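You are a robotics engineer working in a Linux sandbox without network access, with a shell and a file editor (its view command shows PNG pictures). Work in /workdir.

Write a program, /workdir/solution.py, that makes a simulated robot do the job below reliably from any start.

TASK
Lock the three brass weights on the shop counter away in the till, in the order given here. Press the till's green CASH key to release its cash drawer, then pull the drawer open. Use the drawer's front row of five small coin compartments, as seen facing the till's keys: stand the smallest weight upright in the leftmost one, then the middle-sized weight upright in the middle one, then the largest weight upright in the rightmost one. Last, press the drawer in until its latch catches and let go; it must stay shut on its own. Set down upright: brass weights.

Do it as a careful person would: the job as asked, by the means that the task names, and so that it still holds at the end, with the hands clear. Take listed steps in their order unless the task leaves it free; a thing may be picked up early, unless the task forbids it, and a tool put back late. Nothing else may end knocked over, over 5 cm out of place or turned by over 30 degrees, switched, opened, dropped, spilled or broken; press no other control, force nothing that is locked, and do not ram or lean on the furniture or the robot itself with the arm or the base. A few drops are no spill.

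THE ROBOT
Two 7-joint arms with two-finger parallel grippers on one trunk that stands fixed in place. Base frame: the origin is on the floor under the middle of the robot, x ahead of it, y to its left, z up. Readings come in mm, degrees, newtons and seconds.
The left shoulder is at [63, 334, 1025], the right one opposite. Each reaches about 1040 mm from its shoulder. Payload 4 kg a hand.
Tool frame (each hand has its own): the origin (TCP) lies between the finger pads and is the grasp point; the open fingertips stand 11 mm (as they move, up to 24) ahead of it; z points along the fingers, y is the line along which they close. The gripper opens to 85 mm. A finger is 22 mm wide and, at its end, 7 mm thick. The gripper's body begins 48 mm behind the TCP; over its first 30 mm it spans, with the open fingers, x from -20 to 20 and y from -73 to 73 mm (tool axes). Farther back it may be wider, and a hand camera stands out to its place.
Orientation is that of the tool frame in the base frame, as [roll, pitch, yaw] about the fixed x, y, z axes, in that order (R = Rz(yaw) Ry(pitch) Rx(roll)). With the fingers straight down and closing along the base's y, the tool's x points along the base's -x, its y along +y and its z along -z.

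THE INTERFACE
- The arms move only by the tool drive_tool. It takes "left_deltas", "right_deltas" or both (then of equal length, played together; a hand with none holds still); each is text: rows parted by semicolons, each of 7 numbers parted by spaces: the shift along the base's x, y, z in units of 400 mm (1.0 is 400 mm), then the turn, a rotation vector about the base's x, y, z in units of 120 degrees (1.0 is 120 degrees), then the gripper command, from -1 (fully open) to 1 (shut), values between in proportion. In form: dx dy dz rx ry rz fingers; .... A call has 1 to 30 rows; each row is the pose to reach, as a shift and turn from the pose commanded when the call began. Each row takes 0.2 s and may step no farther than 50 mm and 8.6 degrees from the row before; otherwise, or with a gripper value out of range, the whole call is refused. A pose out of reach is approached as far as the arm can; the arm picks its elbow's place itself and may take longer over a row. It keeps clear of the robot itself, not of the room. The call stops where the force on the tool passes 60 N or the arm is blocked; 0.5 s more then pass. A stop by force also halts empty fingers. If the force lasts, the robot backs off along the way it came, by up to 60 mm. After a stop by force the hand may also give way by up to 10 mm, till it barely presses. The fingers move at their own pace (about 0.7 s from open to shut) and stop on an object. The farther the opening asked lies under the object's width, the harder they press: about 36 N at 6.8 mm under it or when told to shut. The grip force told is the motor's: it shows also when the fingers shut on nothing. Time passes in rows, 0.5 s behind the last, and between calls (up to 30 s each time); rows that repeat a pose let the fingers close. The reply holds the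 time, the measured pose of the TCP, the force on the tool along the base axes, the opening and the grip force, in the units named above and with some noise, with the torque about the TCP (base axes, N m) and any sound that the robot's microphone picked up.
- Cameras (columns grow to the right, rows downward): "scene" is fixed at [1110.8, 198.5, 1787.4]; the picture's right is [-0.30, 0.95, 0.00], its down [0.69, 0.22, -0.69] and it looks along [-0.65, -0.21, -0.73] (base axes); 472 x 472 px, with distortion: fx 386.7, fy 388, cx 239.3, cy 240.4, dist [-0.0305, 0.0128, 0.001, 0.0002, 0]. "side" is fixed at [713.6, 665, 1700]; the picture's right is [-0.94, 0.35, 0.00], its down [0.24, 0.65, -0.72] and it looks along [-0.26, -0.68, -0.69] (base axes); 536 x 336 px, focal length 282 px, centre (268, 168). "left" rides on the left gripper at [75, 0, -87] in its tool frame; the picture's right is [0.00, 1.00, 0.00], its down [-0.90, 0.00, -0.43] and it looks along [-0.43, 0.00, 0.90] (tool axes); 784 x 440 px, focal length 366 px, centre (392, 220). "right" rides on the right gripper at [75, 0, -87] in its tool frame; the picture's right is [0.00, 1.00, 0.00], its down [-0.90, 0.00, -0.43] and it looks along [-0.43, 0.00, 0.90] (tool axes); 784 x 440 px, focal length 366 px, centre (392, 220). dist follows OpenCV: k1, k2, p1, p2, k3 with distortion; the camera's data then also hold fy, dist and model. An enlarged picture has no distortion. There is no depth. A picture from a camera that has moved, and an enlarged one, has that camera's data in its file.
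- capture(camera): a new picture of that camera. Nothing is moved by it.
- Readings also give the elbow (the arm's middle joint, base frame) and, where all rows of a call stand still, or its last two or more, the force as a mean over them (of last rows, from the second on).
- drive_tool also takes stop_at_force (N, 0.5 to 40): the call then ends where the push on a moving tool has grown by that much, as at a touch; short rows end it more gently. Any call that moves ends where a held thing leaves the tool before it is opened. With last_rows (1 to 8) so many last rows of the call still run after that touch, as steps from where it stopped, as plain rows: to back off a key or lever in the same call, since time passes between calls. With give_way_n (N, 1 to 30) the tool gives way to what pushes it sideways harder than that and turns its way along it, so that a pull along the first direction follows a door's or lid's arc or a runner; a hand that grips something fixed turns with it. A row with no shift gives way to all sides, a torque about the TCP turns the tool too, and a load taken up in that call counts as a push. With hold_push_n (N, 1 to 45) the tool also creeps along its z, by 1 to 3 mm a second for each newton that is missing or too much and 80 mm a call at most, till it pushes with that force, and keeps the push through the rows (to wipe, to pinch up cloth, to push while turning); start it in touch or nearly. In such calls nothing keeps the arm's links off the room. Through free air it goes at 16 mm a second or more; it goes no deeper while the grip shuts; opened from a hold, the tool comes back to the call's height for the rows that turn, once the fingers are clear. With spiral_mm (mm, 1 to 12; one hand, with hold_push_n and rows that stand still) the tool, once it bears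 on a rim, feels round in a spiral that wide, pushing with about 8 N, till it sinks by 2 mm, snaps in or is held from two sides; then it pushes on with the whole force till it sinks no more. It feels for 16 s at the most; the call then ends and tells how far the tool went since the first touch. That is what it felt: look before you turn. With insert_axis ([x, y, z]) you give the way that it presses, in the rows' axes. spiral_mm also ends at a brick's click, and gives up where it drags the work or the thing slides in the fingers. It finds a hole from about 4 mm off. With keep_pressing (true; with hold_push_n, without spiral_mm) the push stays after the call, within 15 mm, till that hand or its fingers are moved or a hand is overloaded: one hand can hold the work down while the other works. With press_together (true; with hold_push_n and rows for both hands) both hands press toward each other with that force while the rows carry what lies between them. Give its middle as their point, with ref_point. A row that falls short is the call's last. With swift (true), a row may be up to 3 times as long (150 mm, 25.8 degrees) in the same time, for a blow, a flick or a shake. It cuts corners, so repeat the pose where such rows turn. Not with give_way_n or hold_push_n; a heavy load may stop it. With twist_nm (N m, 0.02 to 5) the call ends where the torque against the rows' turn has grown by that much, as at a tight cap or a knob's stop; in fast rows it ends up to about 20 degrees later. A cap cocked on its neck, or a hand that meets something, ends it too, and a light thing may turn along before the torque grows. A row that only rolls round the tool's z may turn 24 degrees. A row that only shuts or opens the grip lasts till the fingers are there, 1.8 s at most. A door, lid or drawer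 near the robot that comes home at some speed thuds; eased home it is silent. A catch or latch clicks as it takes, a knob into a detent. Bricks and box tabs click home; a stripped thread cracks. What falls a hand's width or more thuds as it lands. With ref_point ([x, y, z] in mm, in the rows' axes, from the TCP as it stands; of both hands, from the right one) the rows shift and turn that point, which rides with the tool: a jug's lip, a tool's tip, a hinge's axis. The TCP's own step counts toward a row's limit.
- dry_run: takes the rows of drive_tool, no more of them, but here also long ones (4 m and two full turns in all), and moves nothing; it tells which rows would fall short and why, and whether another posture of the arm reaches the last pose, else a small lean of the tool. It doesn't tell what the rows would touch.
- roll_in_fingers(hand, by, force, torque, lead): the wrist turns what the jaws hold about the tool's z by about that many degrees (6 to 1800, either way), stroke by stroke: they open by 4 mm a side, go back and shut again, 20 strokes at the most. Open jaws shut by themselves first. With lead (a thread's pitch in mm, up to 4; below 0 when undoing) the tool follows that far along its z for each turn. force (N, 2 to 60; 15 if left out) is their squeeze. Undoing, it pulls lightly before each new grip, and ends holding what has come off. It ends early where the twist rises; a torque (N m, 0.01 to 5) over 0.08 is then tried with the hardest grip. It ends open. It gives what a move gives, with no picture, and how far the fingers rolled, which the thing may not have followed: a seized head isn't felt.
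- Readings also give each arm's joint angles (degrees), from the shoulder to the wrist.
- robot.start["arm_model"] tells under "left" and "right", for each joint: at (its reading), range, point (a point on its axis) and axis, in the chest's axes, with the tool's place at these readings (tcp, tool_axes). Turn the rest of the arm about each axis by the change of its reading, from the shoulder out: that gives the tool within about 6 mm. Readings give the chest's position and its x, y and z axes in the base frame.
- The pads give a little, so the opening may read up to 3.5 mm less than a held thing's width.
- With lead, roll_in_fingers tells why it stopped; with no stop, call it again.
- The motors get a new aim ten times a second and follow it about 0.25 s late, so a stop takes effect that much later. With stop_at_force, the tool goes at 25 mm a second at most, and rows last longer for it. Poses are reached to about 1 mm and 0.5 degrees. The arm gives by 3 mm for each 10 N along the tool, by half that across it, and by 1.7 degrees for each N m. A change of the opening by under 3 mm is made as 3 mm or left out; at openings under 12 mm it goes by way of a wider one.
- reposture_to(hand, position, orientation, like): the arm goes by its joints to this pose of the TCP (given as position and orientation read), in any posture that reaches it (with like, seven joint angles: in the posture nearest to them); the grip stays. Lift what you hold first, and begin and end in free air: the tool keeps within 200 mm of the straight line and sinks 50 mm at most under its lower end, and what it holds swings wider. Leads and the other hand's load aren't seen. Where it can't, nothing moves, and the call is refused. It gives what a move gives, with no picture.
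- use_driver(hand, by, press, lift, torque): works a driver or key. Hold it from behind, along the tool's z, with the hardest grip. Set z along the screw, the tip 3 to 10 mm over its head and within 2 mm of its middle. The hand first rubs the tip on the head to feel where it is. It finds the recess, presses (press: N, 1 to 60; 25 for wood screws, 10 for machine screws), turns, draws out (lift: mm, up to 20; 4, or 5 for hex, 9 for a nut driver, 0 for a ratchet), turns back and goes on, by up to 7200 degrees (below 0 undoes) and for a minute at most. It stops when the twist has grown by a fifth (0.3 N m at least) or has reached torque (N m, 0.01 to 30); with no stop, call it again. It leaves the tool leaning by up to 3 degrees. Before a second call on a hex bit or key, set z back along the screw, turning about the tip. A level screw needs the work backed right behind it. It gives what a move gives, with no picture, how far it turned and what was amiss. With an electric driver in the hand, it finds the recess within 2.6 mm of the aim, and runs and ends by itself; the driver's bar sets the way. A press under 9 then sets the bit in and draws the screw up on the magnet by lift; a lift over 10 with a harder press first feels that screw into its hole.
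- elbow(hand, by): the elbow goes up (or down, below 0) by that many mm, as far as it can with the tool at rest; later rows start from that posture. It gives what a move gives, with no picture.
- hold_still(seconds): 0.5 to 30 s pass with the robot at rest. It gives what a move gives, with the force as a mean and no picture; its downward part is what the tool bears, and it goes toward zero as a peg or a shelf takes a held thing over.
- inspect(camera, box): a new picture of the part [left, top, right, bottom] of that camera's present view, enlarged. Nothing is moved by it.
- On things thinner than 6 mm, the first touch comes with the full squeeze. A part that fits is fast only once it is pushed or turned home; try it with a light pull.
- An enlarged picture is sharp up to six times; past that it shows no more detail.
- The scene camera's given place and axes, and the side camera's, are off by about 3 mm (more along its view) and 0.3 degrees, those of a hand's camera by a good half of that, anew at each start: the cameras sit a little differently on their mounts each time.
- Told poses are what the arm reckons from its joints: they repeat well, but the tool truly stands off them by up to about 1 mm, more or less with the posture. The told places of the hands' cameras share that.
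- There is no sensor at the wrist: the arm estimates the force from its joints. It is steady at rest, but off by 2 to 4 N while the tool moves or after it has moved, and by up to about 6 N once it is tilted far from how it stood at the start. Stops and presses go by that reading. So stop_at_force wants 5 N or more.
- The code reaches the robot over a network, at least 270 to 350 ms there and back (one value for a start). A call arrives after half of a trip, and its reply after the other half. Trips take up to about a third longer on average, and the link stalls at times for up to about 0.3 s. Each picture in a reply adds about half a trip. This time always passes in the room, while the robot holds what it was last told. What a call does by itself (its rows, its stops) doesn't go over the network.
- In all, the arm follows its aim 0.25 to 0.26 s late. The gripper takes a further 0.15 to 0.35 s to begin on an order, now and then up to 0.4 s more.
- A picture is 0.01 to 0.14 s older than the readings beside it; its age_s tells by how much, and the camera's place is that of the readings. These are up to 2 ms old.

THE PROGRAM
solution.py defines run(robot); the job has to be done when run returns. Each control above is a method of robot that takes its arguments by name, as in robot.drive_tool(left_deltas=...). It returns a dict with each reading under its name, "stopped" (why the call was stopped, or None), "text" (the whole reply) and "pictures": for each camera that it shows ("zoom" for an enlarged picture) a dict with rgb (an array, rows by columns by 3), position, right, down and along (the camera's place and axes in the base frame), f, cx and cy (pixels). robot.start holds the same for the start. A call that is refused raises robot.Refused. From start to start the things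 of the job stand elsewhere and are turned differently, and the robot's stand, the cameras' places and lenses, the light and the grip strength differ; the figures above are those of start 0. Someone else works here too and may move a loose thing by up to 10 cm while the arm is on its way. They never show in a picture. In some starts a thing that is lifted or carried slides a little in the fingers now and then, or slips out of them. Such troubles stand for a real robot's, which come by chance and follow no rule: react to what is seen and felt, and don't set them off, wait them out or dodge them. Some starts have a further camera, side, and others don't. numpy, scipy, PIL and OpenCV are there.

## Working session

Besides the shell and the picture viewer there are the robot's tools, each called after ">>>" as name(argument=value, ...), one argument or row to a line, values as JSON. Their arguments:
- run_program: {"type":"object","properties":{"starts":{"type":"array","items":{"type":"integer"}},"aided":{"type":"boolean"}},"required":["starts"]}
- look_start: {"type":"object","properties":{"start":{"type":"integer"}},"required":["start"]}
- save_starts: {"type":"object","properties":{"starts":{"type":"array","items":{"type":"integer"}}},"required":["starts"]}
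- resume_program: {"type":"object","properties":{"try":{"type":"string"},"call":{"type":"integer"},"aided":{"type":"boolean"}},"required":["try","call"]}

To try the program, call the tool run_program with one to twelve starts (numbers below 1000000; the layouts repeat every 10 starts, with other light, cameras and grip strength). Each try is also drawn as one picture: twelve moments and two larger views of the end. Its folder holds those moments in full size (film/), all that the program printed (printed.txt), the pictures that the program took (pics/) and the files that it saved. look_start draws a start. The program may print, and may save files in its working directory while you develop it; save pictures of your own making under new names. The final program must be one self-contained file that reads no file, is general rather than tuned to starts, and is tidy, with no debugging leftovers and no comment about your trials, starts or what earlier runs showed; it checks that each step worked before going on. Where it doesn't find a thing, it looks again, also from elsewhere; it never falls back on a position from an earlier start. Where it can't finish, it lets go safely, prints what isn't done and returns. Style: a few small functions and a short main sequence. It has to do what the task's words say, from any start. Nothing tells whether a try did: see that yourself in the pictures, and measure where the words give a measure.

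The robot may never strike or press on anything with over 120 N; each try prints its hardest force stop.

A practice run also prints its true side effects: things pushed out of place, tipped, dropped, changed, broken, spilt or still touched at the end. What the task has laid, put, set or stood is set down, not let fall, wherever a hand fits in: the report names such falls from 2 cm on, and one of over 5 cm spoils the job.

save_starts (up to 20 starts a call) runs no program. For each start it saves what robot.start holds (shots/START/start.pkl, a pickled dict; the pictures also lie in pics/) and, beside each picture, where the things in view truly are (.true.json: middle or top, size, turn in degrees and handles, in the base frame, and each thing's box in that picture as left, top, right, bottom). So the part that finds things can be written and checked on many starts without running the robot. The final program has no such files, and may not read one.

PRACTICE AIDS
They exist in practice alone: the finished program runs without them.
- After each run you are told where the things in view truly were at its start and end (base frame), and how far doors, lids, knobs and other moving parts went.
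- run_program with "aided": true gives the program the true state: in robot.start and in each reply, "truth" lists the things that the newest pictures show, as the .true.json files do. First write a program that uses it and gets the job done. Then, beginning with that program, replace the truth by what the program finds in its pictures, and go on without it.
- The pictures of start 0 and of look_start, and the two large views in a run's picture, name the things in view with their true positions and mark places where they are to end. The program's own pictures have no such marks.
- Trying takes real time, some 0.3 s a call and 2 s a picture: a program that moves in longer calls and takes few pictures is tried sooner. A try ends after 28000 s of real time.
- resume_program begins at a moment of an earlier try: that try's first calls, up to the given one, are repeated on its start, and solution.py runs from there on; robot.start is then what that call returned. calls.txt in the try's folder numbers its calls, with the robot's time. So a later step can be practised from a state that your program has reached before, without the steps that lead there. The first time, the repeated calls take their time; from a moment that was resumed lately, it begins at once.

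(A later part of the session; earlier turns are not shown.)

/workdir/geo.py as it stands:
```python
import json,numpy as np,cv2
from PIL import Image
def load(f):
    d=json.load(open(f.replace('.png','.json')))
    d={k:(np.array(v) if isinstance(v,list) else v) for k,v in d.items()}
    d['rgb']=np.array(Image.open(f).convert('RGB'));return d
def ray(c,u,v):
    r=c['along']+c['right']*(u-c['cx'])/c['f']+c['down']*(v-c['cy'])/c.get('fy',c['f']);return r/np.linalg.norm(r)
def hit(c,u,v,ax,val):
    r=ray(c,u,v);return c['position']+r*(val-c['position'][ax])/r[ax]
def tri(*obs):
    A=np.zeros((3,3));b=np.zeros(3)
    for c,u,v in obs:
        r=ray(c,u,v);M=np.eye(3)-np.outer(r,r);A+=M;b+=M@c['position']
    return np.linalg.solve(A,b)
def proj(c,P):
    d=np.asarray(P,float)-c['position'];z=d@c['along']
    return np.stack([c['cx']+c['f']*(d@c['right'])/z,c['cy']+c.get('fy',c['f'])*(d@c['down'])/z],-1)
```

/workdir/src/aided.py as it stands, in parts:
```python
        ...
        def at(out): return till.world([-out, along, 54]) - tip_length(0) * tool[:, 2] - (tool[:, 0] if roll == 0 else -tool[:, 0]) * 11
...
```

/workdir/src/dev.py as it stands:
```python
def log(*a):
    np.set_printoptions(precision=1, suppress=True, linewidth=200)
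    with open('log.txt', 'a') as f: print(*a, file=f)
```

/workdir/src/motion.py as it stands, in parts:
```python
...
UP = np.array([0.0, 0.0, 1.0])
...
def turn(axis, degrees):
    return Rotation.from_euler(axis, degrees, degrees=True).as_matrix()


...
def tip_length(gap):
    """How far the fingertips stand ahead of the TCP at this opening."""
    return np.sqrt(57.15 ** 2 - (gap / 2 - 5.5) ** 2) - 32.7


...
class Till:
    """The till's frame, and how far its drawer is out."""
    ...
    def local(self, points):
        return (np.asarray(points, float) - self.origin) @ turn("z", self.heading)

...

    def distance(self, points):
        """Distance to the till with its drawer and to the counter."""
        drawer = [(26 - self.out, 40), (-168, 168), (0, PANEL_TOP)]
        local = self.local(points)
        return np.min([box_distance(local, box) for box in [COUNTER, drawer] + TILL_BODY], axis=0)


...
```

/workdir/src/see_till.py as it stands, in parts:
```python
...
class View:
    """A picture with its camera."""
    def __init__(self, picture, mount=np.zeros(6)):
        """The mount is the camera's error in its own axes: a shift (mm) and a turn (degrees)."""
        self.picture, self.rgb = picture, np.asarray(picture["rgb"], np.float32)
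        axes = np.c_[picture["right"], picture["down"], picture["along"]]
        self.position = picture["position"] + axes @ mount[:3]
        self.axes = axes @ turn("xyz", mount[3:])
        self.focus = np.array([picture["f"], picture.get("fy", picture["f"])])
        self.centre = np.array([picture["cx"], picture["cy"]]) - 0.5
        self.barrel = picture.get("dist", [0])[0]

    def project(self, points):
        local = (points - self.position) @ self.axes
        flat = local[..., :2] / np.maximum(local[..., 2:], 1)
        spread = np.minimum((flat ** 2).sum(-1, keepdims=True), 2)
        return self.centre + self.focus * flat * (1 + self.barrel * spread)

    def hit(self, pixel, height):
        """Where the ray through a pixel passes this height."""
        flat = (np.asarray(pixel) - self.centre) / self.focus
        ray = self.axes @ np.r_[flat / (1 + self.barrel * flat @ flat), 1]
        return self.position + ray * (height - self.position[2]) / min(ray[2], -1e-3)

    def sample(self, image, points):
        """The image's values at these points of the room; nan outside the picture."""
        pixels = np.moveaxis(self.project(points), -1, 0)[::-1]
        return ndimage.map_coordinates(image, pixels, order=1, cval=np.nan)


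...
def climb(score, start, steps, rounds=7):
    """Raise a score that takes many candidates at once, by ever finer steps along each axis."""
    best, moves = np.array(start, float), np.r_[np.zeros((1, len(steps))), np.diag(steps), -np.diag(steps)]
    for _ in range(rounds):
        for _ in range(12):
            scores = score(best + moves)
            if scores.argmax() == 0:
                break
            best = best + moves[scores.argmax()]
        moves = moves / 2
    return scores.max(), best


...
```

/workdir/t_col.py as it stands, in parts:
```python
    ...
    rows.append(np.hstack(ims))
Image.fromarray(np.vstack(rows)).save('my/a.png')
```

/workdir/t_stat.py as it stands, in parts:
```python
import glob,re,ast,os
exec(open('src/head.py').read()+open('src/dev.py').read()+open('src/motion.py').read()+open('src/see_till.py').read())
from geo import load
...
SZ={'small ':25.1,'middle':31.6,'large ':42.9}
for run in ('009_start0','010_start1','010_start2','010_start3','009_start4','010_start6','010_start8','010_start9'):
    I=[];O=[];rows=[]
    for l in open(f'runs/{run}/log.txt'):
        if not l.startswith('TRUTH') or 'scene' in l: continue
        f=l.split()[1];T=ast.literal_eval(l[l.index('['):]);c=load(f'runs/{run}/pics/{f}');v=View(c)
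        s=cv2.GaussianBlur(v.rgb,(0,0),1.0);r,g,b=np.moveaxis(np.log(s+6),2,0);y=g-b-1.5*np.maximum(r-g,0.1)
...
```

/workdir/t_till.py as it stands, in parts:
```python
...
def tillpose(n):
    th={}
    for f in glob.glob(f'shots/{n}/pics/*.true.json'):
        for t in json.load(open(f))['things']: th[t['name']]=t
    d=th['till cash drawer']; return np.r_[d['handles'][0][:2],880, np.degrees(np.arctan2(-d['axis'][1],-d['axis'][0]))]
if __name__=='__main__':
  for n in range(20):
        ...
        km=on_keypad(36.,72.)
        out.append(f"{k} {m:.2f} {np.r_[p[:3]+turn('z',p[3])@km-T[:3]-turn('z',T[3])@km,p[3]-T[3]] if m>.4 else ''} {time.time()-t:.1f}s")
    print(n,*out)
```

```bash
cd /workdir && cat > src/head.py <<'E'
"""Lock three brass weights away in the till: open its drawer, stand them in their compartments, shut it."""
import itertools
from dataclasses import dataclass

import cv2
import numpy as np
from scipy import ndimage, sparse
from scipy.spatial.transform import Rotation

# The till's measures (mm). Its frame lies on the counter under the middle of the pull's front
# edge, with x into the till, y to the left of someone facing the keys, and z up.
# A box is given by its ranges in x, y and z.
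CASH_KEY = np.array([121.0, -119.0, 155.5])
KEY_SLOPE, KEY_PITCH = 17.5, 24.0
PULL_GRIP_Z = 60.0
PANEL_X, PANEL_TOP = 31.0, 86.0
SLOT_X, SLOT_PITCH, SLOT_FLOOR = 85.0, 62.5, 23.0
BAY_X, BAY_PITCH = 190.0, 77.5
DRAWER_OUT = 220.0
COUNTER = [(45, 700), (-260, 1500), (-900, 0)]
TILL_BODY = [[(37, 440), (-179, 179), (0, 102)], [(57, 430), (-167, 167), (0, 142)],
             [(100, 430), (-167, 167), (0, 170)], [(170, 430), (-167, 167), (0, 225)],
             [(330, 430), (-167, 0), (0, 370)]]
DRAWER = [[(26, 400), (-165, 165), (0, SLOT_FLOOR)], [(0, 26), (-80, 80), (0, 72)],
          [(26, 36), (-170, 170), (0, PANEL_TOP)], [(36, 41), (-165, 165), (0, 70)],
          [(36, 400), (155, 165), (0, 70)], [(36, 400), (-165, -155), (0, 70)],
          [(128.5, 131.5), (-155, 155), (0, 66)],
          *[[(41, 129), (k * SLOT_PITCH - 1.3, k * SLOT_PITCH + 1.3), (0, 60)] for k in (-1.5, -0.5, 0.5, 1.5)],
          *[[(131, 400), (k * BAY_PITCH - 1.3, k * BAY_PITCH + 1.3), (0, 60)] for k in (-1, 0, 1)]]

# The robot's post, head and platform, in the base frame.
TRUNK = [[(-110, -40), (-35, 35), (0, 1450)], [(-140, 110), (-130, 130), (1430, 1650)],
         [(-130, 180), (-470, 470), (0, 740)]]

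# A weight's body, neck and knob: from, to and radius, as shares of its diameter.
WEIGHT_SHAPE = [(0.0, 0.955, 0.49), (0.955, 1.2, 0.17), (1.2, 1.375, 0.275)]
WEIGHT_LENGTH, WEIGHT_MIDDLE = 1.375, 0.55

E
cat > src/ground.py <<'E'

# ---------------------------------------------------------------- what stands around

def frame_along(axis):
    """Axes whose z is the given direction and whose y is level."""
    return turn("z", np.degrees(np.arctan2(axis[1], axis[0]))) @ turn("y", np.degrees(np.arccos(np.clip(axis[2], -1, 1))))


@dataclass(eq=False)
class Weight:
    name: str
    size: float
    slot: int
    middle: np.ndarray = None
    axis: np.ndarray = None
    seen: bool = False
    set_down: bool = False

    def surface(self):
        """Points on it, from its middle, in its own axes."""
        around = np.exp(2j * np.pi * np.arange(20) / 20)
        rings = [np.c_[share * radius * around.real, share * radius * around.imag, np.full(20, height - WEIGHT_MIDDLE)]
                 for low, high, radius in WEIGHT_SHAPE for height in np.linspace(low, high, int(8 * (high - low)) + 2)
                 for share in ((0.5, 1) if height in (low, high) else (1,))]
        return self.size * np.concatenate(rings)

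    def points(self):
        return self.middle + self.surface() @ frame_along(self.axis).T


def hand_points(gap, length):
    """Points on the fingers (open to gap, length ahead of the TCP), body, wrist and camera, in tool axes."""
    points = []
    for back in [0, 6, 15, 25] + list(range(35, 72, 3)):
        thick = np.interp(back, [0, 35, 39, 44, 49, 56, 64, 72], [7.5, 8, 10, 19, 26, 28.5, 31, 34])
        wide = np.interp(back, [35, 44, 70], [11, 14, 20])
        for across, side, share in itertools.product(np.linspace(-1, 1, 5), (-1, 1), (1,) if back else (0, 1)):
            points.append([across * wide, side * (gap / 2 + share * thick), length - back])
    points += [[x, y * (gap / 2 + 34), -z] for x in (-20, 20) for y in np.linspace(-1, 1, 9) for z in (48, 78)]
    for angle, back in itertools.product(np.radians(range(0, 360, 20)), (80, 110, 150, 200, 260)):
        points.append([44 * np.cos(angle), 44 * np.sin(angle), -back])
    points += [[x, y, z] for x in (50, 75, 96) for y in (-25, 0, 25) for z in (-70, -105)]
    return np.array(points)


class Ground:
    """Heights of the counter, the till and the things about, on a millimetre grid in the till's frame."""

    CORNER, SHAPE, VOID = np.array([-330, -330]), (900, 1400), -300.0
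    MARGINS = (1, 3, 6, 10)

    def __init__(self, till):
        self.till, self.things = till, np.full(self.SHAPE, self.VOID, np.float32)
        self.update([])

    def cells(self, points):
        index = np.round(self.till.local(points)[..., :2]).astype(int) - self.CORNER
        return tuple(np.moveaxis(np.clip(index, 0, np.array(self.SHAPE) - 1), -1, 0))

    def stamp(self, points, spread):
        """A layer that holds the highest of the points at each place."""
        layer = np.full(self.SHAPE, self.VOID, np.float32)
        np.maximum.at(layer, self.cells(points), points[:, 2] - self.till.origin[2])
        return widen(layer, spread)

    def update(self, weights):
        """Build the layers anew, for the drawer's place and with these weights standing about."""
        self.fixed = np.full(self.SHAPE, self.VOID, np.float32)
        for box in [COUNTER, *TILL_BODY, *(np.array(DRAWER) - [[self.till.out], [0], [0]])]:
            low, high = np.maximum(np.round(np.array(box)[:2].T - self.CORNER).astype(int), 0)
            part = self.fixed[low[0]:high[0] + 1, low[1]:high[1] + 1]
            np.maximum(part, box[2][1], out=part)
        self.top = np.max([self.fixed, self.things] + [self.stamp(w.points(), 2) for w in weights if w.seen], axis=0)
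        self.widened = {margin: widen(self.top, margin) for margin in self.MARGINS}

    def height(self, points, layer):
        """How far the points are above a layer."""
        return points[..., 2] - self.till.origin[2] - layer[self.cells(points)]

    def room(self, positions, rotations, gap, length):
        """The widest of the margins that the hand keeps at each of these poses; 0 where it collides."""
        tool = hand_points(gap, length)
        points = positions[:, None] + tool @ rotations.mT
        cells, heights = self.cells(points), points[..., 2] - self.till.origin[2]
        room = np.zeros(len(positions))
        for margin, layer in self.widened.items():
            room[(heights - layer[cells] > np.minimum(margin + 0.5, 1.5 + (length - tool[:, 2]) / 5)).all(1)] = margin
        return room


def widen(layer, margin):
    return cv2.dilate(layer, np.ones((2 * margin + 1, 2 * margin + 1), np.uint8))
E
cat > src/see_weights.py <<'E'

# ---------------------------------------------------------------- finding the weights

def finger_mask(view, arm):
    """Where the hand's own fingers hide the room."""
    tool = hand_points(arm.gap - 3, tip_length(arm.gap) + 2) * [1.15, 1, 1]
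    mask = np.zeros(view.rgb.shape[:2], np.uint8)
    for side, (near, far) in itertools.product((-1, 1), ((-24, 40), (-62, -15))):
        part = tool[(side * tool[:, 1] > arm.gap / 2 - 2) & (tool[:, 2] > near) & (tool[:, 2] < far) & (np.abs(tool[:, 0]) < 25)]
        part = np.r_[part, np.c_[part[:, 0], np.full(len(part), side * (arm.gap / 2 - 1.5)), part[:, 2]]]
        cv2.fillConvexPoly(mask, cv2.convexHull(view.project(arm.position + part @ arm.rotation.T).astype(np.int32)), 1)
    return cv2.dilate(mask, np.ones((7, 7))) > 0


def brass_evidence(view):
    """For each pixel from -1 (not brass) to 1 (brass); 0 where the picture can't tell."""
    smooth = cv2.GaussianBlur(view.rgb, (0, 0), 1.0)
    red, green, blue = np.moveaxis(np.log(smooth + 6), 2, 0)
    yellow = green - blue - 1.2 * np.maximum(red - green, 0.1) - 4 * np.maximum(green - red, 0)
    evidence = np.clip((yellow - 0.27) / 0.1, -1, 1)
    evidence[smooth[..., 0] > 248] = -0.1
    evidence[smooth[..., 0] < 18] = -0.4
    solid = ndimage.binary_opening(evidence > 0, iterations=1)
    evidence[ndimage.binary_erosion(ndimage.binary_fill_holes(ndimage.binary_closing(solid, iterations=2)))] = 1
    evidence[view.hidden] = 0
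    return evidence


class Patch:
    """The rays that some views send near a spot, with what they saw."""

    def __init__(self, views, spot, radius, ground):
        parts = [self.rays(view, spot, radius, ground) for view in views]
        self.origin, self.ray, self.free, self.evidence = (np.concatenate(part).astype(np.float32) for part in zip(*parts))
        self.origin, self.spot = self.origin - spot.astype(np.float32), spot

    @staticmethod
    def rays(view, spot, radius, ground):
        disc = np.mgrid[-1:1:50j, -1:1:50j].reshape(2, -1).T
        sight = (spot - view.position) / np.linalg.norm(spot - view.position)
        targets = spot + radius * disc[np.hypot(*disc.T) <= 1] @ frame_along(sight)[:, :2].T
        rays = (targets - view.position) / np.linalg.norm(targets - view.position, axis=1, keepdims=True)
        depths = np.linalg.norm(spot - view.position) + np.arange(-110, 60, 2.0)
        blocked = ground.height(view.position + rays[:, None] * depths[:, None], ground.fixed) < 0
        free = np.where(blocked.any(1), depths[blocked.argmax(1)] + 3, np.inf)
        return np.tile(view.position, (len(rays), 1)), rays, free, np.nan_to_num(view.sample(view.evidence, targets))

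    def outline(self, middles, axes, size, swell=0.0):
        """Which rays meet a weight, for many poses of it."""
        offset, axes = (middles - self.spot).astype(np.float32), axes.astype(np.float32)
        slope = axes @ self.ray.T + 1e-6
        level = axes @ self.origin.T - (offset * axes).sum(1, keepdims=True)
        flat = np.maximum(1 - slope ** 2, 1e-6)
        lead = (self.origin * self.ray).sum(1) - offset @ self.ray.T - level * slope
        far = (self.origin ** 2).sum(1) - 2 * offset @ self.origin.T + (offset ** 2).sum(1, keepdims=True) - level ** 2
        nearest, miss, met = -lead / flat, far - lead ** 2 / flat, False
        for low, high, radius in WEIGHT_SHAPE:
            half = np.sqrt(np.maximum((radius * size + swell) ** 2 - miss, 0) / flat)
            one, other = ((end - level) / slope for end in ((low - WEIGHT_MIDDLE) * size - swell, (high - WEIGHT_MIDDLE) * size + swell))
            entry = np.maximum(nearest - half, np.minimum(one, other))
            met = met | (entry < np.minimum(np.minimum(nearest + half, np.maximum(one, other)), self.free))
        return met

    def score(self, middles, axes, size):
        return self.outline(middles, axes, size) @ self.evidence

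    def quality(self, middle, axis, size):
        """From 0 to 1: how well a weight so placed fills the brass seen there."""
        inside, near = (self.outline(middle[None], axis[None], size, swell)[0] for swell in (0, 0.25 * size))
        brass, other = np.maximum(self.evidence, 0), np.maximum(-self.evidence, 0)
        return brass[inside].sum() / (brass[near].sum() + other[inside].sum() + 0.15 * (self.evidence[inside] == 0).sum() + 1)


def directions(headings, leans):
    """Unit vectors that lean from the vertical toward the headings."""
    headings, leans = np.broadcast_arrays(np.radians(headings), np.radians(leans))
    return np.stack([np.sin(leans) * np.cos(headings), np.sin(leans) * np.sin(headings), np.cos(leans)], -1)


def fit_resting(patch, size, floor, lean, headings):
    """Fit a weight that stands (lean 0) or lies (lean 90) on a level floor: (score, middle, axis)."""
    height = floor + size * (WEIGHT_MIDDLE if lean == 0 else 0.48)

    def poses(values):
        return np.c_[values[:, :2], np.full(len(values), height)], directions(values[:, 2], lean)

    ray = -patch.origin[0]
    seeds = np.array([[*(patch.spot + ray * (height - patch.spot[2]) / ray[2])[:2], heading] for heading in headings])
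    scores = patch.score(*poses(seeds), size)
    fits = [climb(lambda values: patch.score(*poses(values), size), seed, [3, 3, 12 * (lean > 0)], 4)
            for seed in seeds[np.argsort(-scores)[:2]]]
    score, best = max(fits, key=lambda fit: fit[0])
    return score, *(part[0] for part in poses(best[None]))


def fit_freely(patch, size, middle, axis):
    """Fit a weight that may lean on something: (score, middle, axis)."""
    frame = frame_along(axis)

    def poses(values):
        axes = np.c_[values[:, 3:], np.ones(len(values))] @ frame.T
        return middle + values[:, :3], axes / np.linalg.norm(axes, axis=1, keepdims=True)

    score, best = climb(lambda values: patch.score(*poses(values), size), np.zeros(5), [3, 3, 8, 0.3, 0.3], 4)
    return score, *(part[0] for part in poses(best[None]))


def fit_weight(patch, size, floor):
    """The pose that explains the patch best, with plain standing and lying preferred: (score, middle, axis)."""
    fits = [fit_resting(patch, size, floor, 0, [0]), fit_resting(patch, size, floor, 90, range(0, 360, 20))]
    plain = max(fits, key=lambda fit: fit[0])
    if patch.quality(*plain[1:], size) > 0.88:
        return plain
    axes = np.concatenate([directions(np.arange(0, 360, 30), lean) for lean in (45, 90, 135)] + [[UP, -UP]])
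    scores = patch.score(np.tile(patch.spot, (len(axes), 1)), axes, size)
    free = max((fit_freely(patch, size, patch.spot, axis) for axis in axes[np.argsort(-scores)[:4]]), key=lambda fit: fit[0])
    return free if free[0] > plain[0] + 0.08 * abs(plain[0]) else plain


def brass_spots(views, ground):
    """The places of the brass things that both views show, with their apparent widths."""
    first, second = views
    labels, count = ndimage.label(ndimage.binary_opening(first.evidence > 0, iterations=2))
    for label in np.flatnonzero(np.bincount(labels.ravel())[1:] > 100) + 1:
        pixels = np.argwhere(labels == label)[:, ::-1]
        heights = ground.till.origin[2] + np.arange(10, 140, 3.0)
        some = pixels[::len(pixels) // 100]
        agreement = [np.nan_to_num(second.sample(second.evidence, first.hit(some, height))).mean() for height in heights]
        spot = first.hit(pixels.mean(0), heights[ndimage.gaussian_filter1d(agreement, 1).argmax()])
        width = 2 * np.sqrt(len(pixels) / np.pi) * ((spot - first.position) @ first.axes[:, 2]) / first.focus[0]
        if max(agreement) > 0.3 and 14 < width < 90:
            yield spot, width


def erase(views, weight):
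    """Take a weight that is accounted for out of the evidence."""
    for view in views:
        cv2.fillConvexPoly(view.evidence, cv2.convexHull(view.project(weight.points()).astype(np.int32)), 0)


def in_sight(view, point):
    column, row = view.project(point).astype(int)
    return 30 < column < view.hidden.shape[1] - 30 and 30 < row < view.hidden.shape[0] - 30 \
        and not view.hidden[row - 15:row + 15, column - 15:column + 15].any()


def find_weights(views, weights, ground):
    """Confirm the weights that should be in view, then match the brass that is left with those missing."""
    for weight in weights:
        if weight.seen and all(in_sight(view, weight.middle) for view in views):
            patch = Patch(views, weight.middle, 1.2 * weight.size, ground)
            weight.seen = patch.quality(weight.middle, weight.axis, weight.size) > 0.7
        if weight.seen:
            erase(views, weight)
    for _ in [weight for weight in weights if not weight.seen]:
        fits = []
        for spot, width in brass_spots(views, ground):
            patch = Patch(views, spot, max(1.15 * width, 30), ground)
            floor = ground.till.origin[2] + (SLOT_FLOOR if ground.till.in_drawer(spot) else 0)
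            rivals = [(*fit_weight(patch, weight.size, floor), weight) for weight in weights if 0.5 < width / weight.size < 2]
            _, middle, axis, weight = max(rivals, key=lambda fit: fit[0])
            fits.append((patch.quality(middle, axis, weight.size), weight, middle, axis))
        fits = [fit for fit in fits if fit[0] > 0.65 and not fit[1].seen]
        if not fits:
            return
        _, weight, weight.middle, weight.axis = max(fits, key=lambda fit: fit[0])
        weight.seen = True
        erase(views, weight)
E
python - <<'E'
import re
p='/workdir/src/see_till.py';s=open(p).read()
s=s.replace('''    def hit(self, pixel, height):
        """Where the ray through a pixel passes this height."""
        flat = (np.asarray(pixel) - self.centre) / self.focus
        ray = self.axes @ np.r_[flat / (1 + self.barrel * flat @ flat), 1]
        return self.position + ray * (height - self.position[2]) / min(ray[2], -1e-3)
''','''    def hit(self, pixels, height):
        """Where the rays through these pixels pass a height."""
        flat = (np.asarray(pixels) - self.centre) / self.focus
        flat = flat / (1 + self.barrel * (flat ** 2).sum(-1, keepdims=True))
        rays = flat @ self.axes[:, :2].T + self.axes[:, 2]
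        return self.position + rays * (height - self.position[2]) / np.minimum(rays[..., 2:], -1e-3)
''')
s=s.replace('''    """Raise a score that takes many candidates at once, by ever finer steps along each axis."""
    best, moves = np.array(start, float), np.r_[np.zeros((1, len(steps))), np.diag(steps), -np.diag(steps)]
    for _ in range(rounds):
        for _ in range(12):
            scores = score(best + moves)
            if scores.argmax() == 0:
                break
            best = best + moves[scores.argmax()]
        moves = moves / 2
    return scores.max(), best
''','''    """Raise a score that takes many candidates at once, by ever finer steps: (score, values)."""
    best, random = np.array(start, float), np.random.default_rng(0)
    for scale in 0.5 ** np.arange(rounds):
        for _ in range(12):
            ways = np.r_[np.eye(len(best)), np.linalg.qr(random.normal(size=(len(best), len(best))))[0]]
            candidates = best + np.r_[0 * ways[:1], ways, -ways] * steps * scale
            scores = score(candidates)
            best = candidates[scores.argmax()]
            if scores.argmax() == 0:
                break
    return scores.max(), best
''')
open(p,'w').write(s)
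p='/workdir/src/motion.py';s=open(p).read()
s=s.replace('''    def distance(self, points):''','''    def in_drawer(self, point):
        x, y, _ = self.local(point)
        return PANEL_X - self.out < x < PANEL_X + 10 and abs(y) < 165

    def distance(self, points):''')
open(p,'w').write(s)
E
cat > t_w.py <<'E'
import glob,re,ast,os,time,sys,json
exec(''.join(open(f'src/{n}.py').read() for n in ('head','dev','motion','ground','see_till','see_weights')))
from geo import load
from PIL import Image
np.set_printoptions(precision=1,suppress=True,linewidth=200)
def tillpose(n):
    th={}
    for f in glob.glob(f'shots/{n%10}/pics/*.true.json'):
        for t in json.load(open(f))['things']: th[t['name']]=t
    d=th['till cash drawer']; return np.r_[d['handles'][0][:2],880], np.degrees(np.arctan2(-d['axis'][1],-d['axis'][0]))
class A: pass
def mkview(f,gap=85,mount=np.zeros(6)):
    c=load(f);v=View(c,mount);a=A();a.gap=gap
    ea=np.c_[[0.9,0,0.43],[0,1,0],[-.43,0,.9]];ea=ea/np.linalg.norm(ea,axis=0)
    a.rotation=np.c_[-c['down'],c['right'],c['along']]@ea.T;a.position=c['position']-a.rotation@[75,0,-87]
    v.hidden=finger_mask(v,a);v.evidence=brass_evidence(v);return v
def W(): return [Weight('small',25.1,0),Weight('middle',31.6,2),Weight('large',42.9,4)]
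def draw(v,ws):
    im=v.rgb.copy();im[v.hidden]=im[v.hidden]*.6+[0,0,100]
    for w in ws:
        if w.seen:
            P=w.points()
            for q in (P[:220],P[-80:]): cv2.polylines(im,[cv2.convexHull((v.project(q)*16).astype('i4'))],True,(0,255,255),1,cv2.LINE_8,4)
    return im.clip(0,255).astype('u1')
if __name__=='__main__':
  ims=[]
  for run,n in (('009_start0',0),('010_start1',1),('010_start2',2),('010_start3',3),('009_start4',4),('010_start6',6),('010_start8',8),('010_start9',9)):
    L=[l for l in open(f'runs/{run}/log.txt') if l.startswith('TRUTH')][:2]
    T={t[0]:t[1] for l in L for t in ast.literal_eval(l[l.index('['):])}
    vs=[mkview(f'runs/{run}/pics/'+l.split()[1]) for l in L];till=Till(*tillpose(n));g=Ground(till);ws=W()
    t=time.time();find_weights(vs,ws,g)
    print(run,f'{time.time()-t:.1f}s',[(w.name,w.middle+w.axis*w.size*.1375-T[(w.name+' ')[:6]],round(np.degrees(np.arccos(w.axis[2])))) for w in ws if w.seen])
    if n in (0,1,4,8): ims.append(np.hstack([draw(v,ws) for v in vs]))
  Image.fromarray(np.vstack(ims)).save('my/a.png')
E
python t_w.py 2>&1 | sed 's/array//g'
```

```text
009_start0 3.0s [('small', ([-3.3, -1.2, -2. ]), 11), ('large', ([-2.7,  1.2, -0.5]), 0)]
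010_start1 3.6s [('small', ([-22.2, 292.8,  10.2]), 18), ('middle', ([ -1.7, -83. ,  13.4]), 128), ('large', ([  19.6, -195.2,  -46.6]), 1)]
010_start2 2.8s [('small', ([ 0.1,  0.8, -1.7]), 11), ('middle', ([ 0.1,  0.8, -0.3]), 0), ('large', ([ 0.3,  1.3, -0.5]), 0)]
010_start3 0.8s [('large', ([  20.5, -197.4,  -47.2]), 2)]
009_start4 1.7s [('small', ([-220.7,  190.6,    0.3]), 0), ('large', ([-0.6,  0.3, -8.7]), 3)]
010_start6 0.7s [('large', ([  23.1, -200.1,  -47.1]), 2)]
010_start8 3.5s [('small', ([  3.8,  -2.6, -15.4]), 162), ('middle', ([ 61.7, -59.6,   7.2]), 135)]
010_start9 0.7s [('small', ([-0.2,  0.4, -0.6]), 176)]
```

View /workdir/my/a.png

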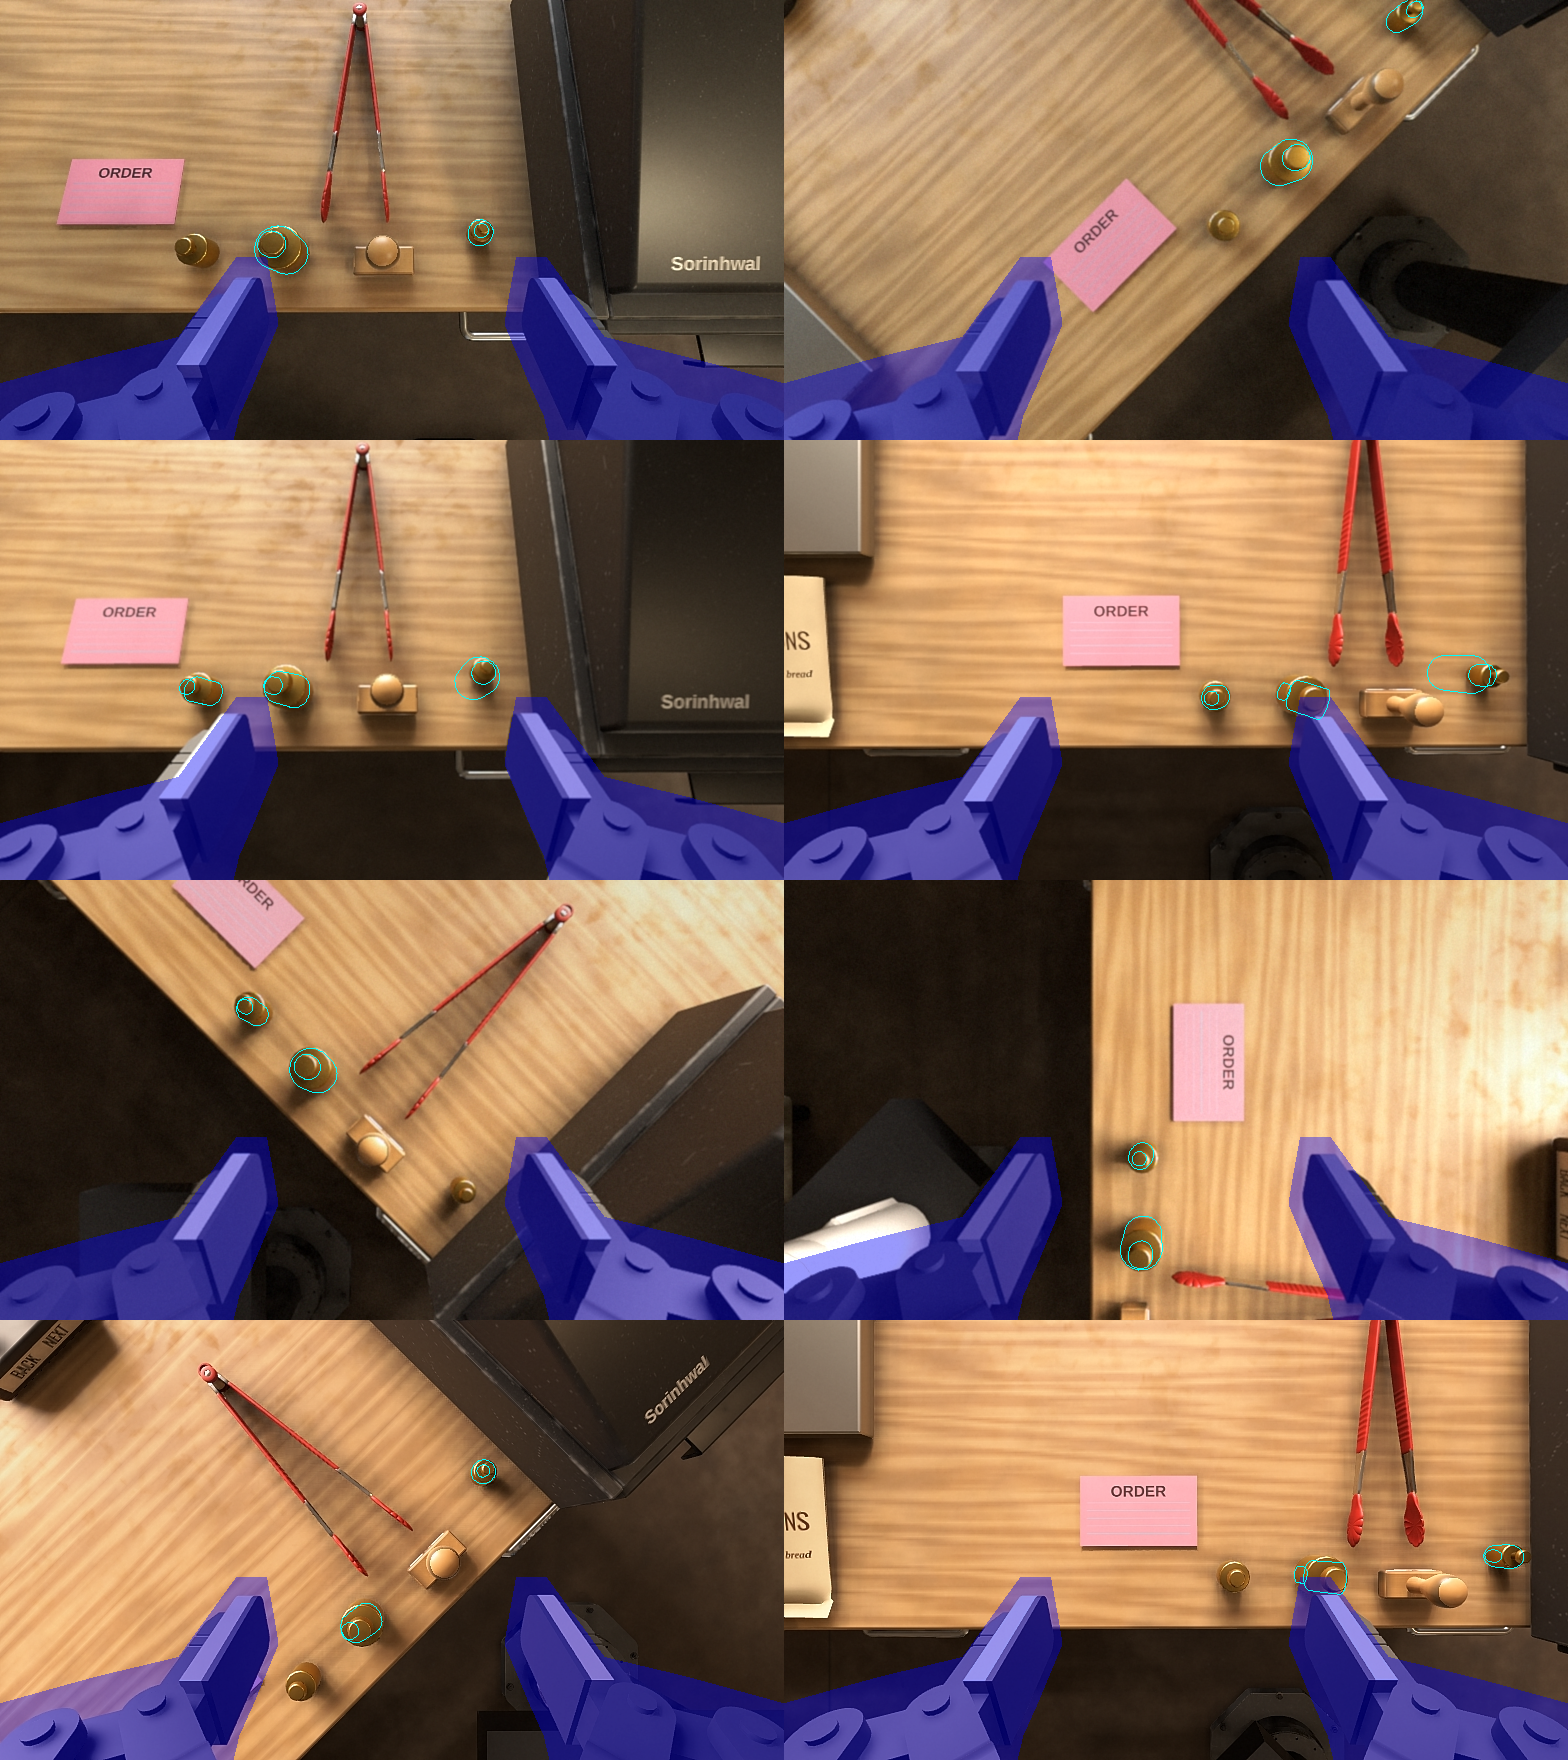

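```bash
cd /workdir && cat > t_e.py <<'E'
from t_w import *
SZ={'small ':25.1,'middle':31.6,'large ':42.9}
rows=[]
for run in ('009_start0','010_start1','010_start2','010_start3','009_start4','010_start6','010_start8','010_start9'):
    tiles=[]
    for l in open(f'runs/{run}/log.txt'):
        if not l.startswith('TRUTH') or 'scene' in l: continue
        T=ast.literal_eval(l[l.index('['):]);v=mkview(f'runs/{run}/pics/'+l.split()[1])
        s=cv2.GaussianBlur(v.rgb,(0,0),.7);r,g,b=np.moveaxis(np.log(s+6),2,0);y=g-b-1.0*np.maximum(r-g,0.1)
        for n,p,t,_ in T:
            if n not in SZ or t!=0: continue
            w=Weight(n,SZ[n],0,np.array(p)-UP*SZ[n]*.1375,UP,True);d=np.linalg.norm(w.middle-v.position)
            if not(200<d<420 and in_sight(v,w.middle)) or len(tiles)>=8: continue
            c=v.project(w.middle);k=190/(2.2*w.size*366/d);M=np.array([[k,0,95-k*c[0]],[0,k,95-k*c[1]]])
            a=cv2.warpAffine(v.rgb,M,(190,190),flags=cv2.INTER_CUBIC).clip(0,255).astype('u1')
            e=cv2.warpAffine(y,M,(190,190));e=cv2.applyColorMap(np.clip(e/.7*255,0,255).astype('u1'),cv2.COLORMAP_JET)[...,::-1].copy()
            P=w.points()
            for q in (P[:220],P[-80:]): cv2.polylines(e,[cv2.convexHull(((v.project(q)-c)*k+95).astype('i4'))],True,(255,255,255),1)
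            tiles.append(np.vstack([a,e]))
    tiles+=[np.zeros((380,190,3),'u1')]*(8-len(tiles));rows.append(np.hstack(tiles))
Image.fromarray(np.vstack([rows[i] for i in (0,1,4,6)])).save('my/a.png')
E
python t_e.py
```

```text
(no output)
```

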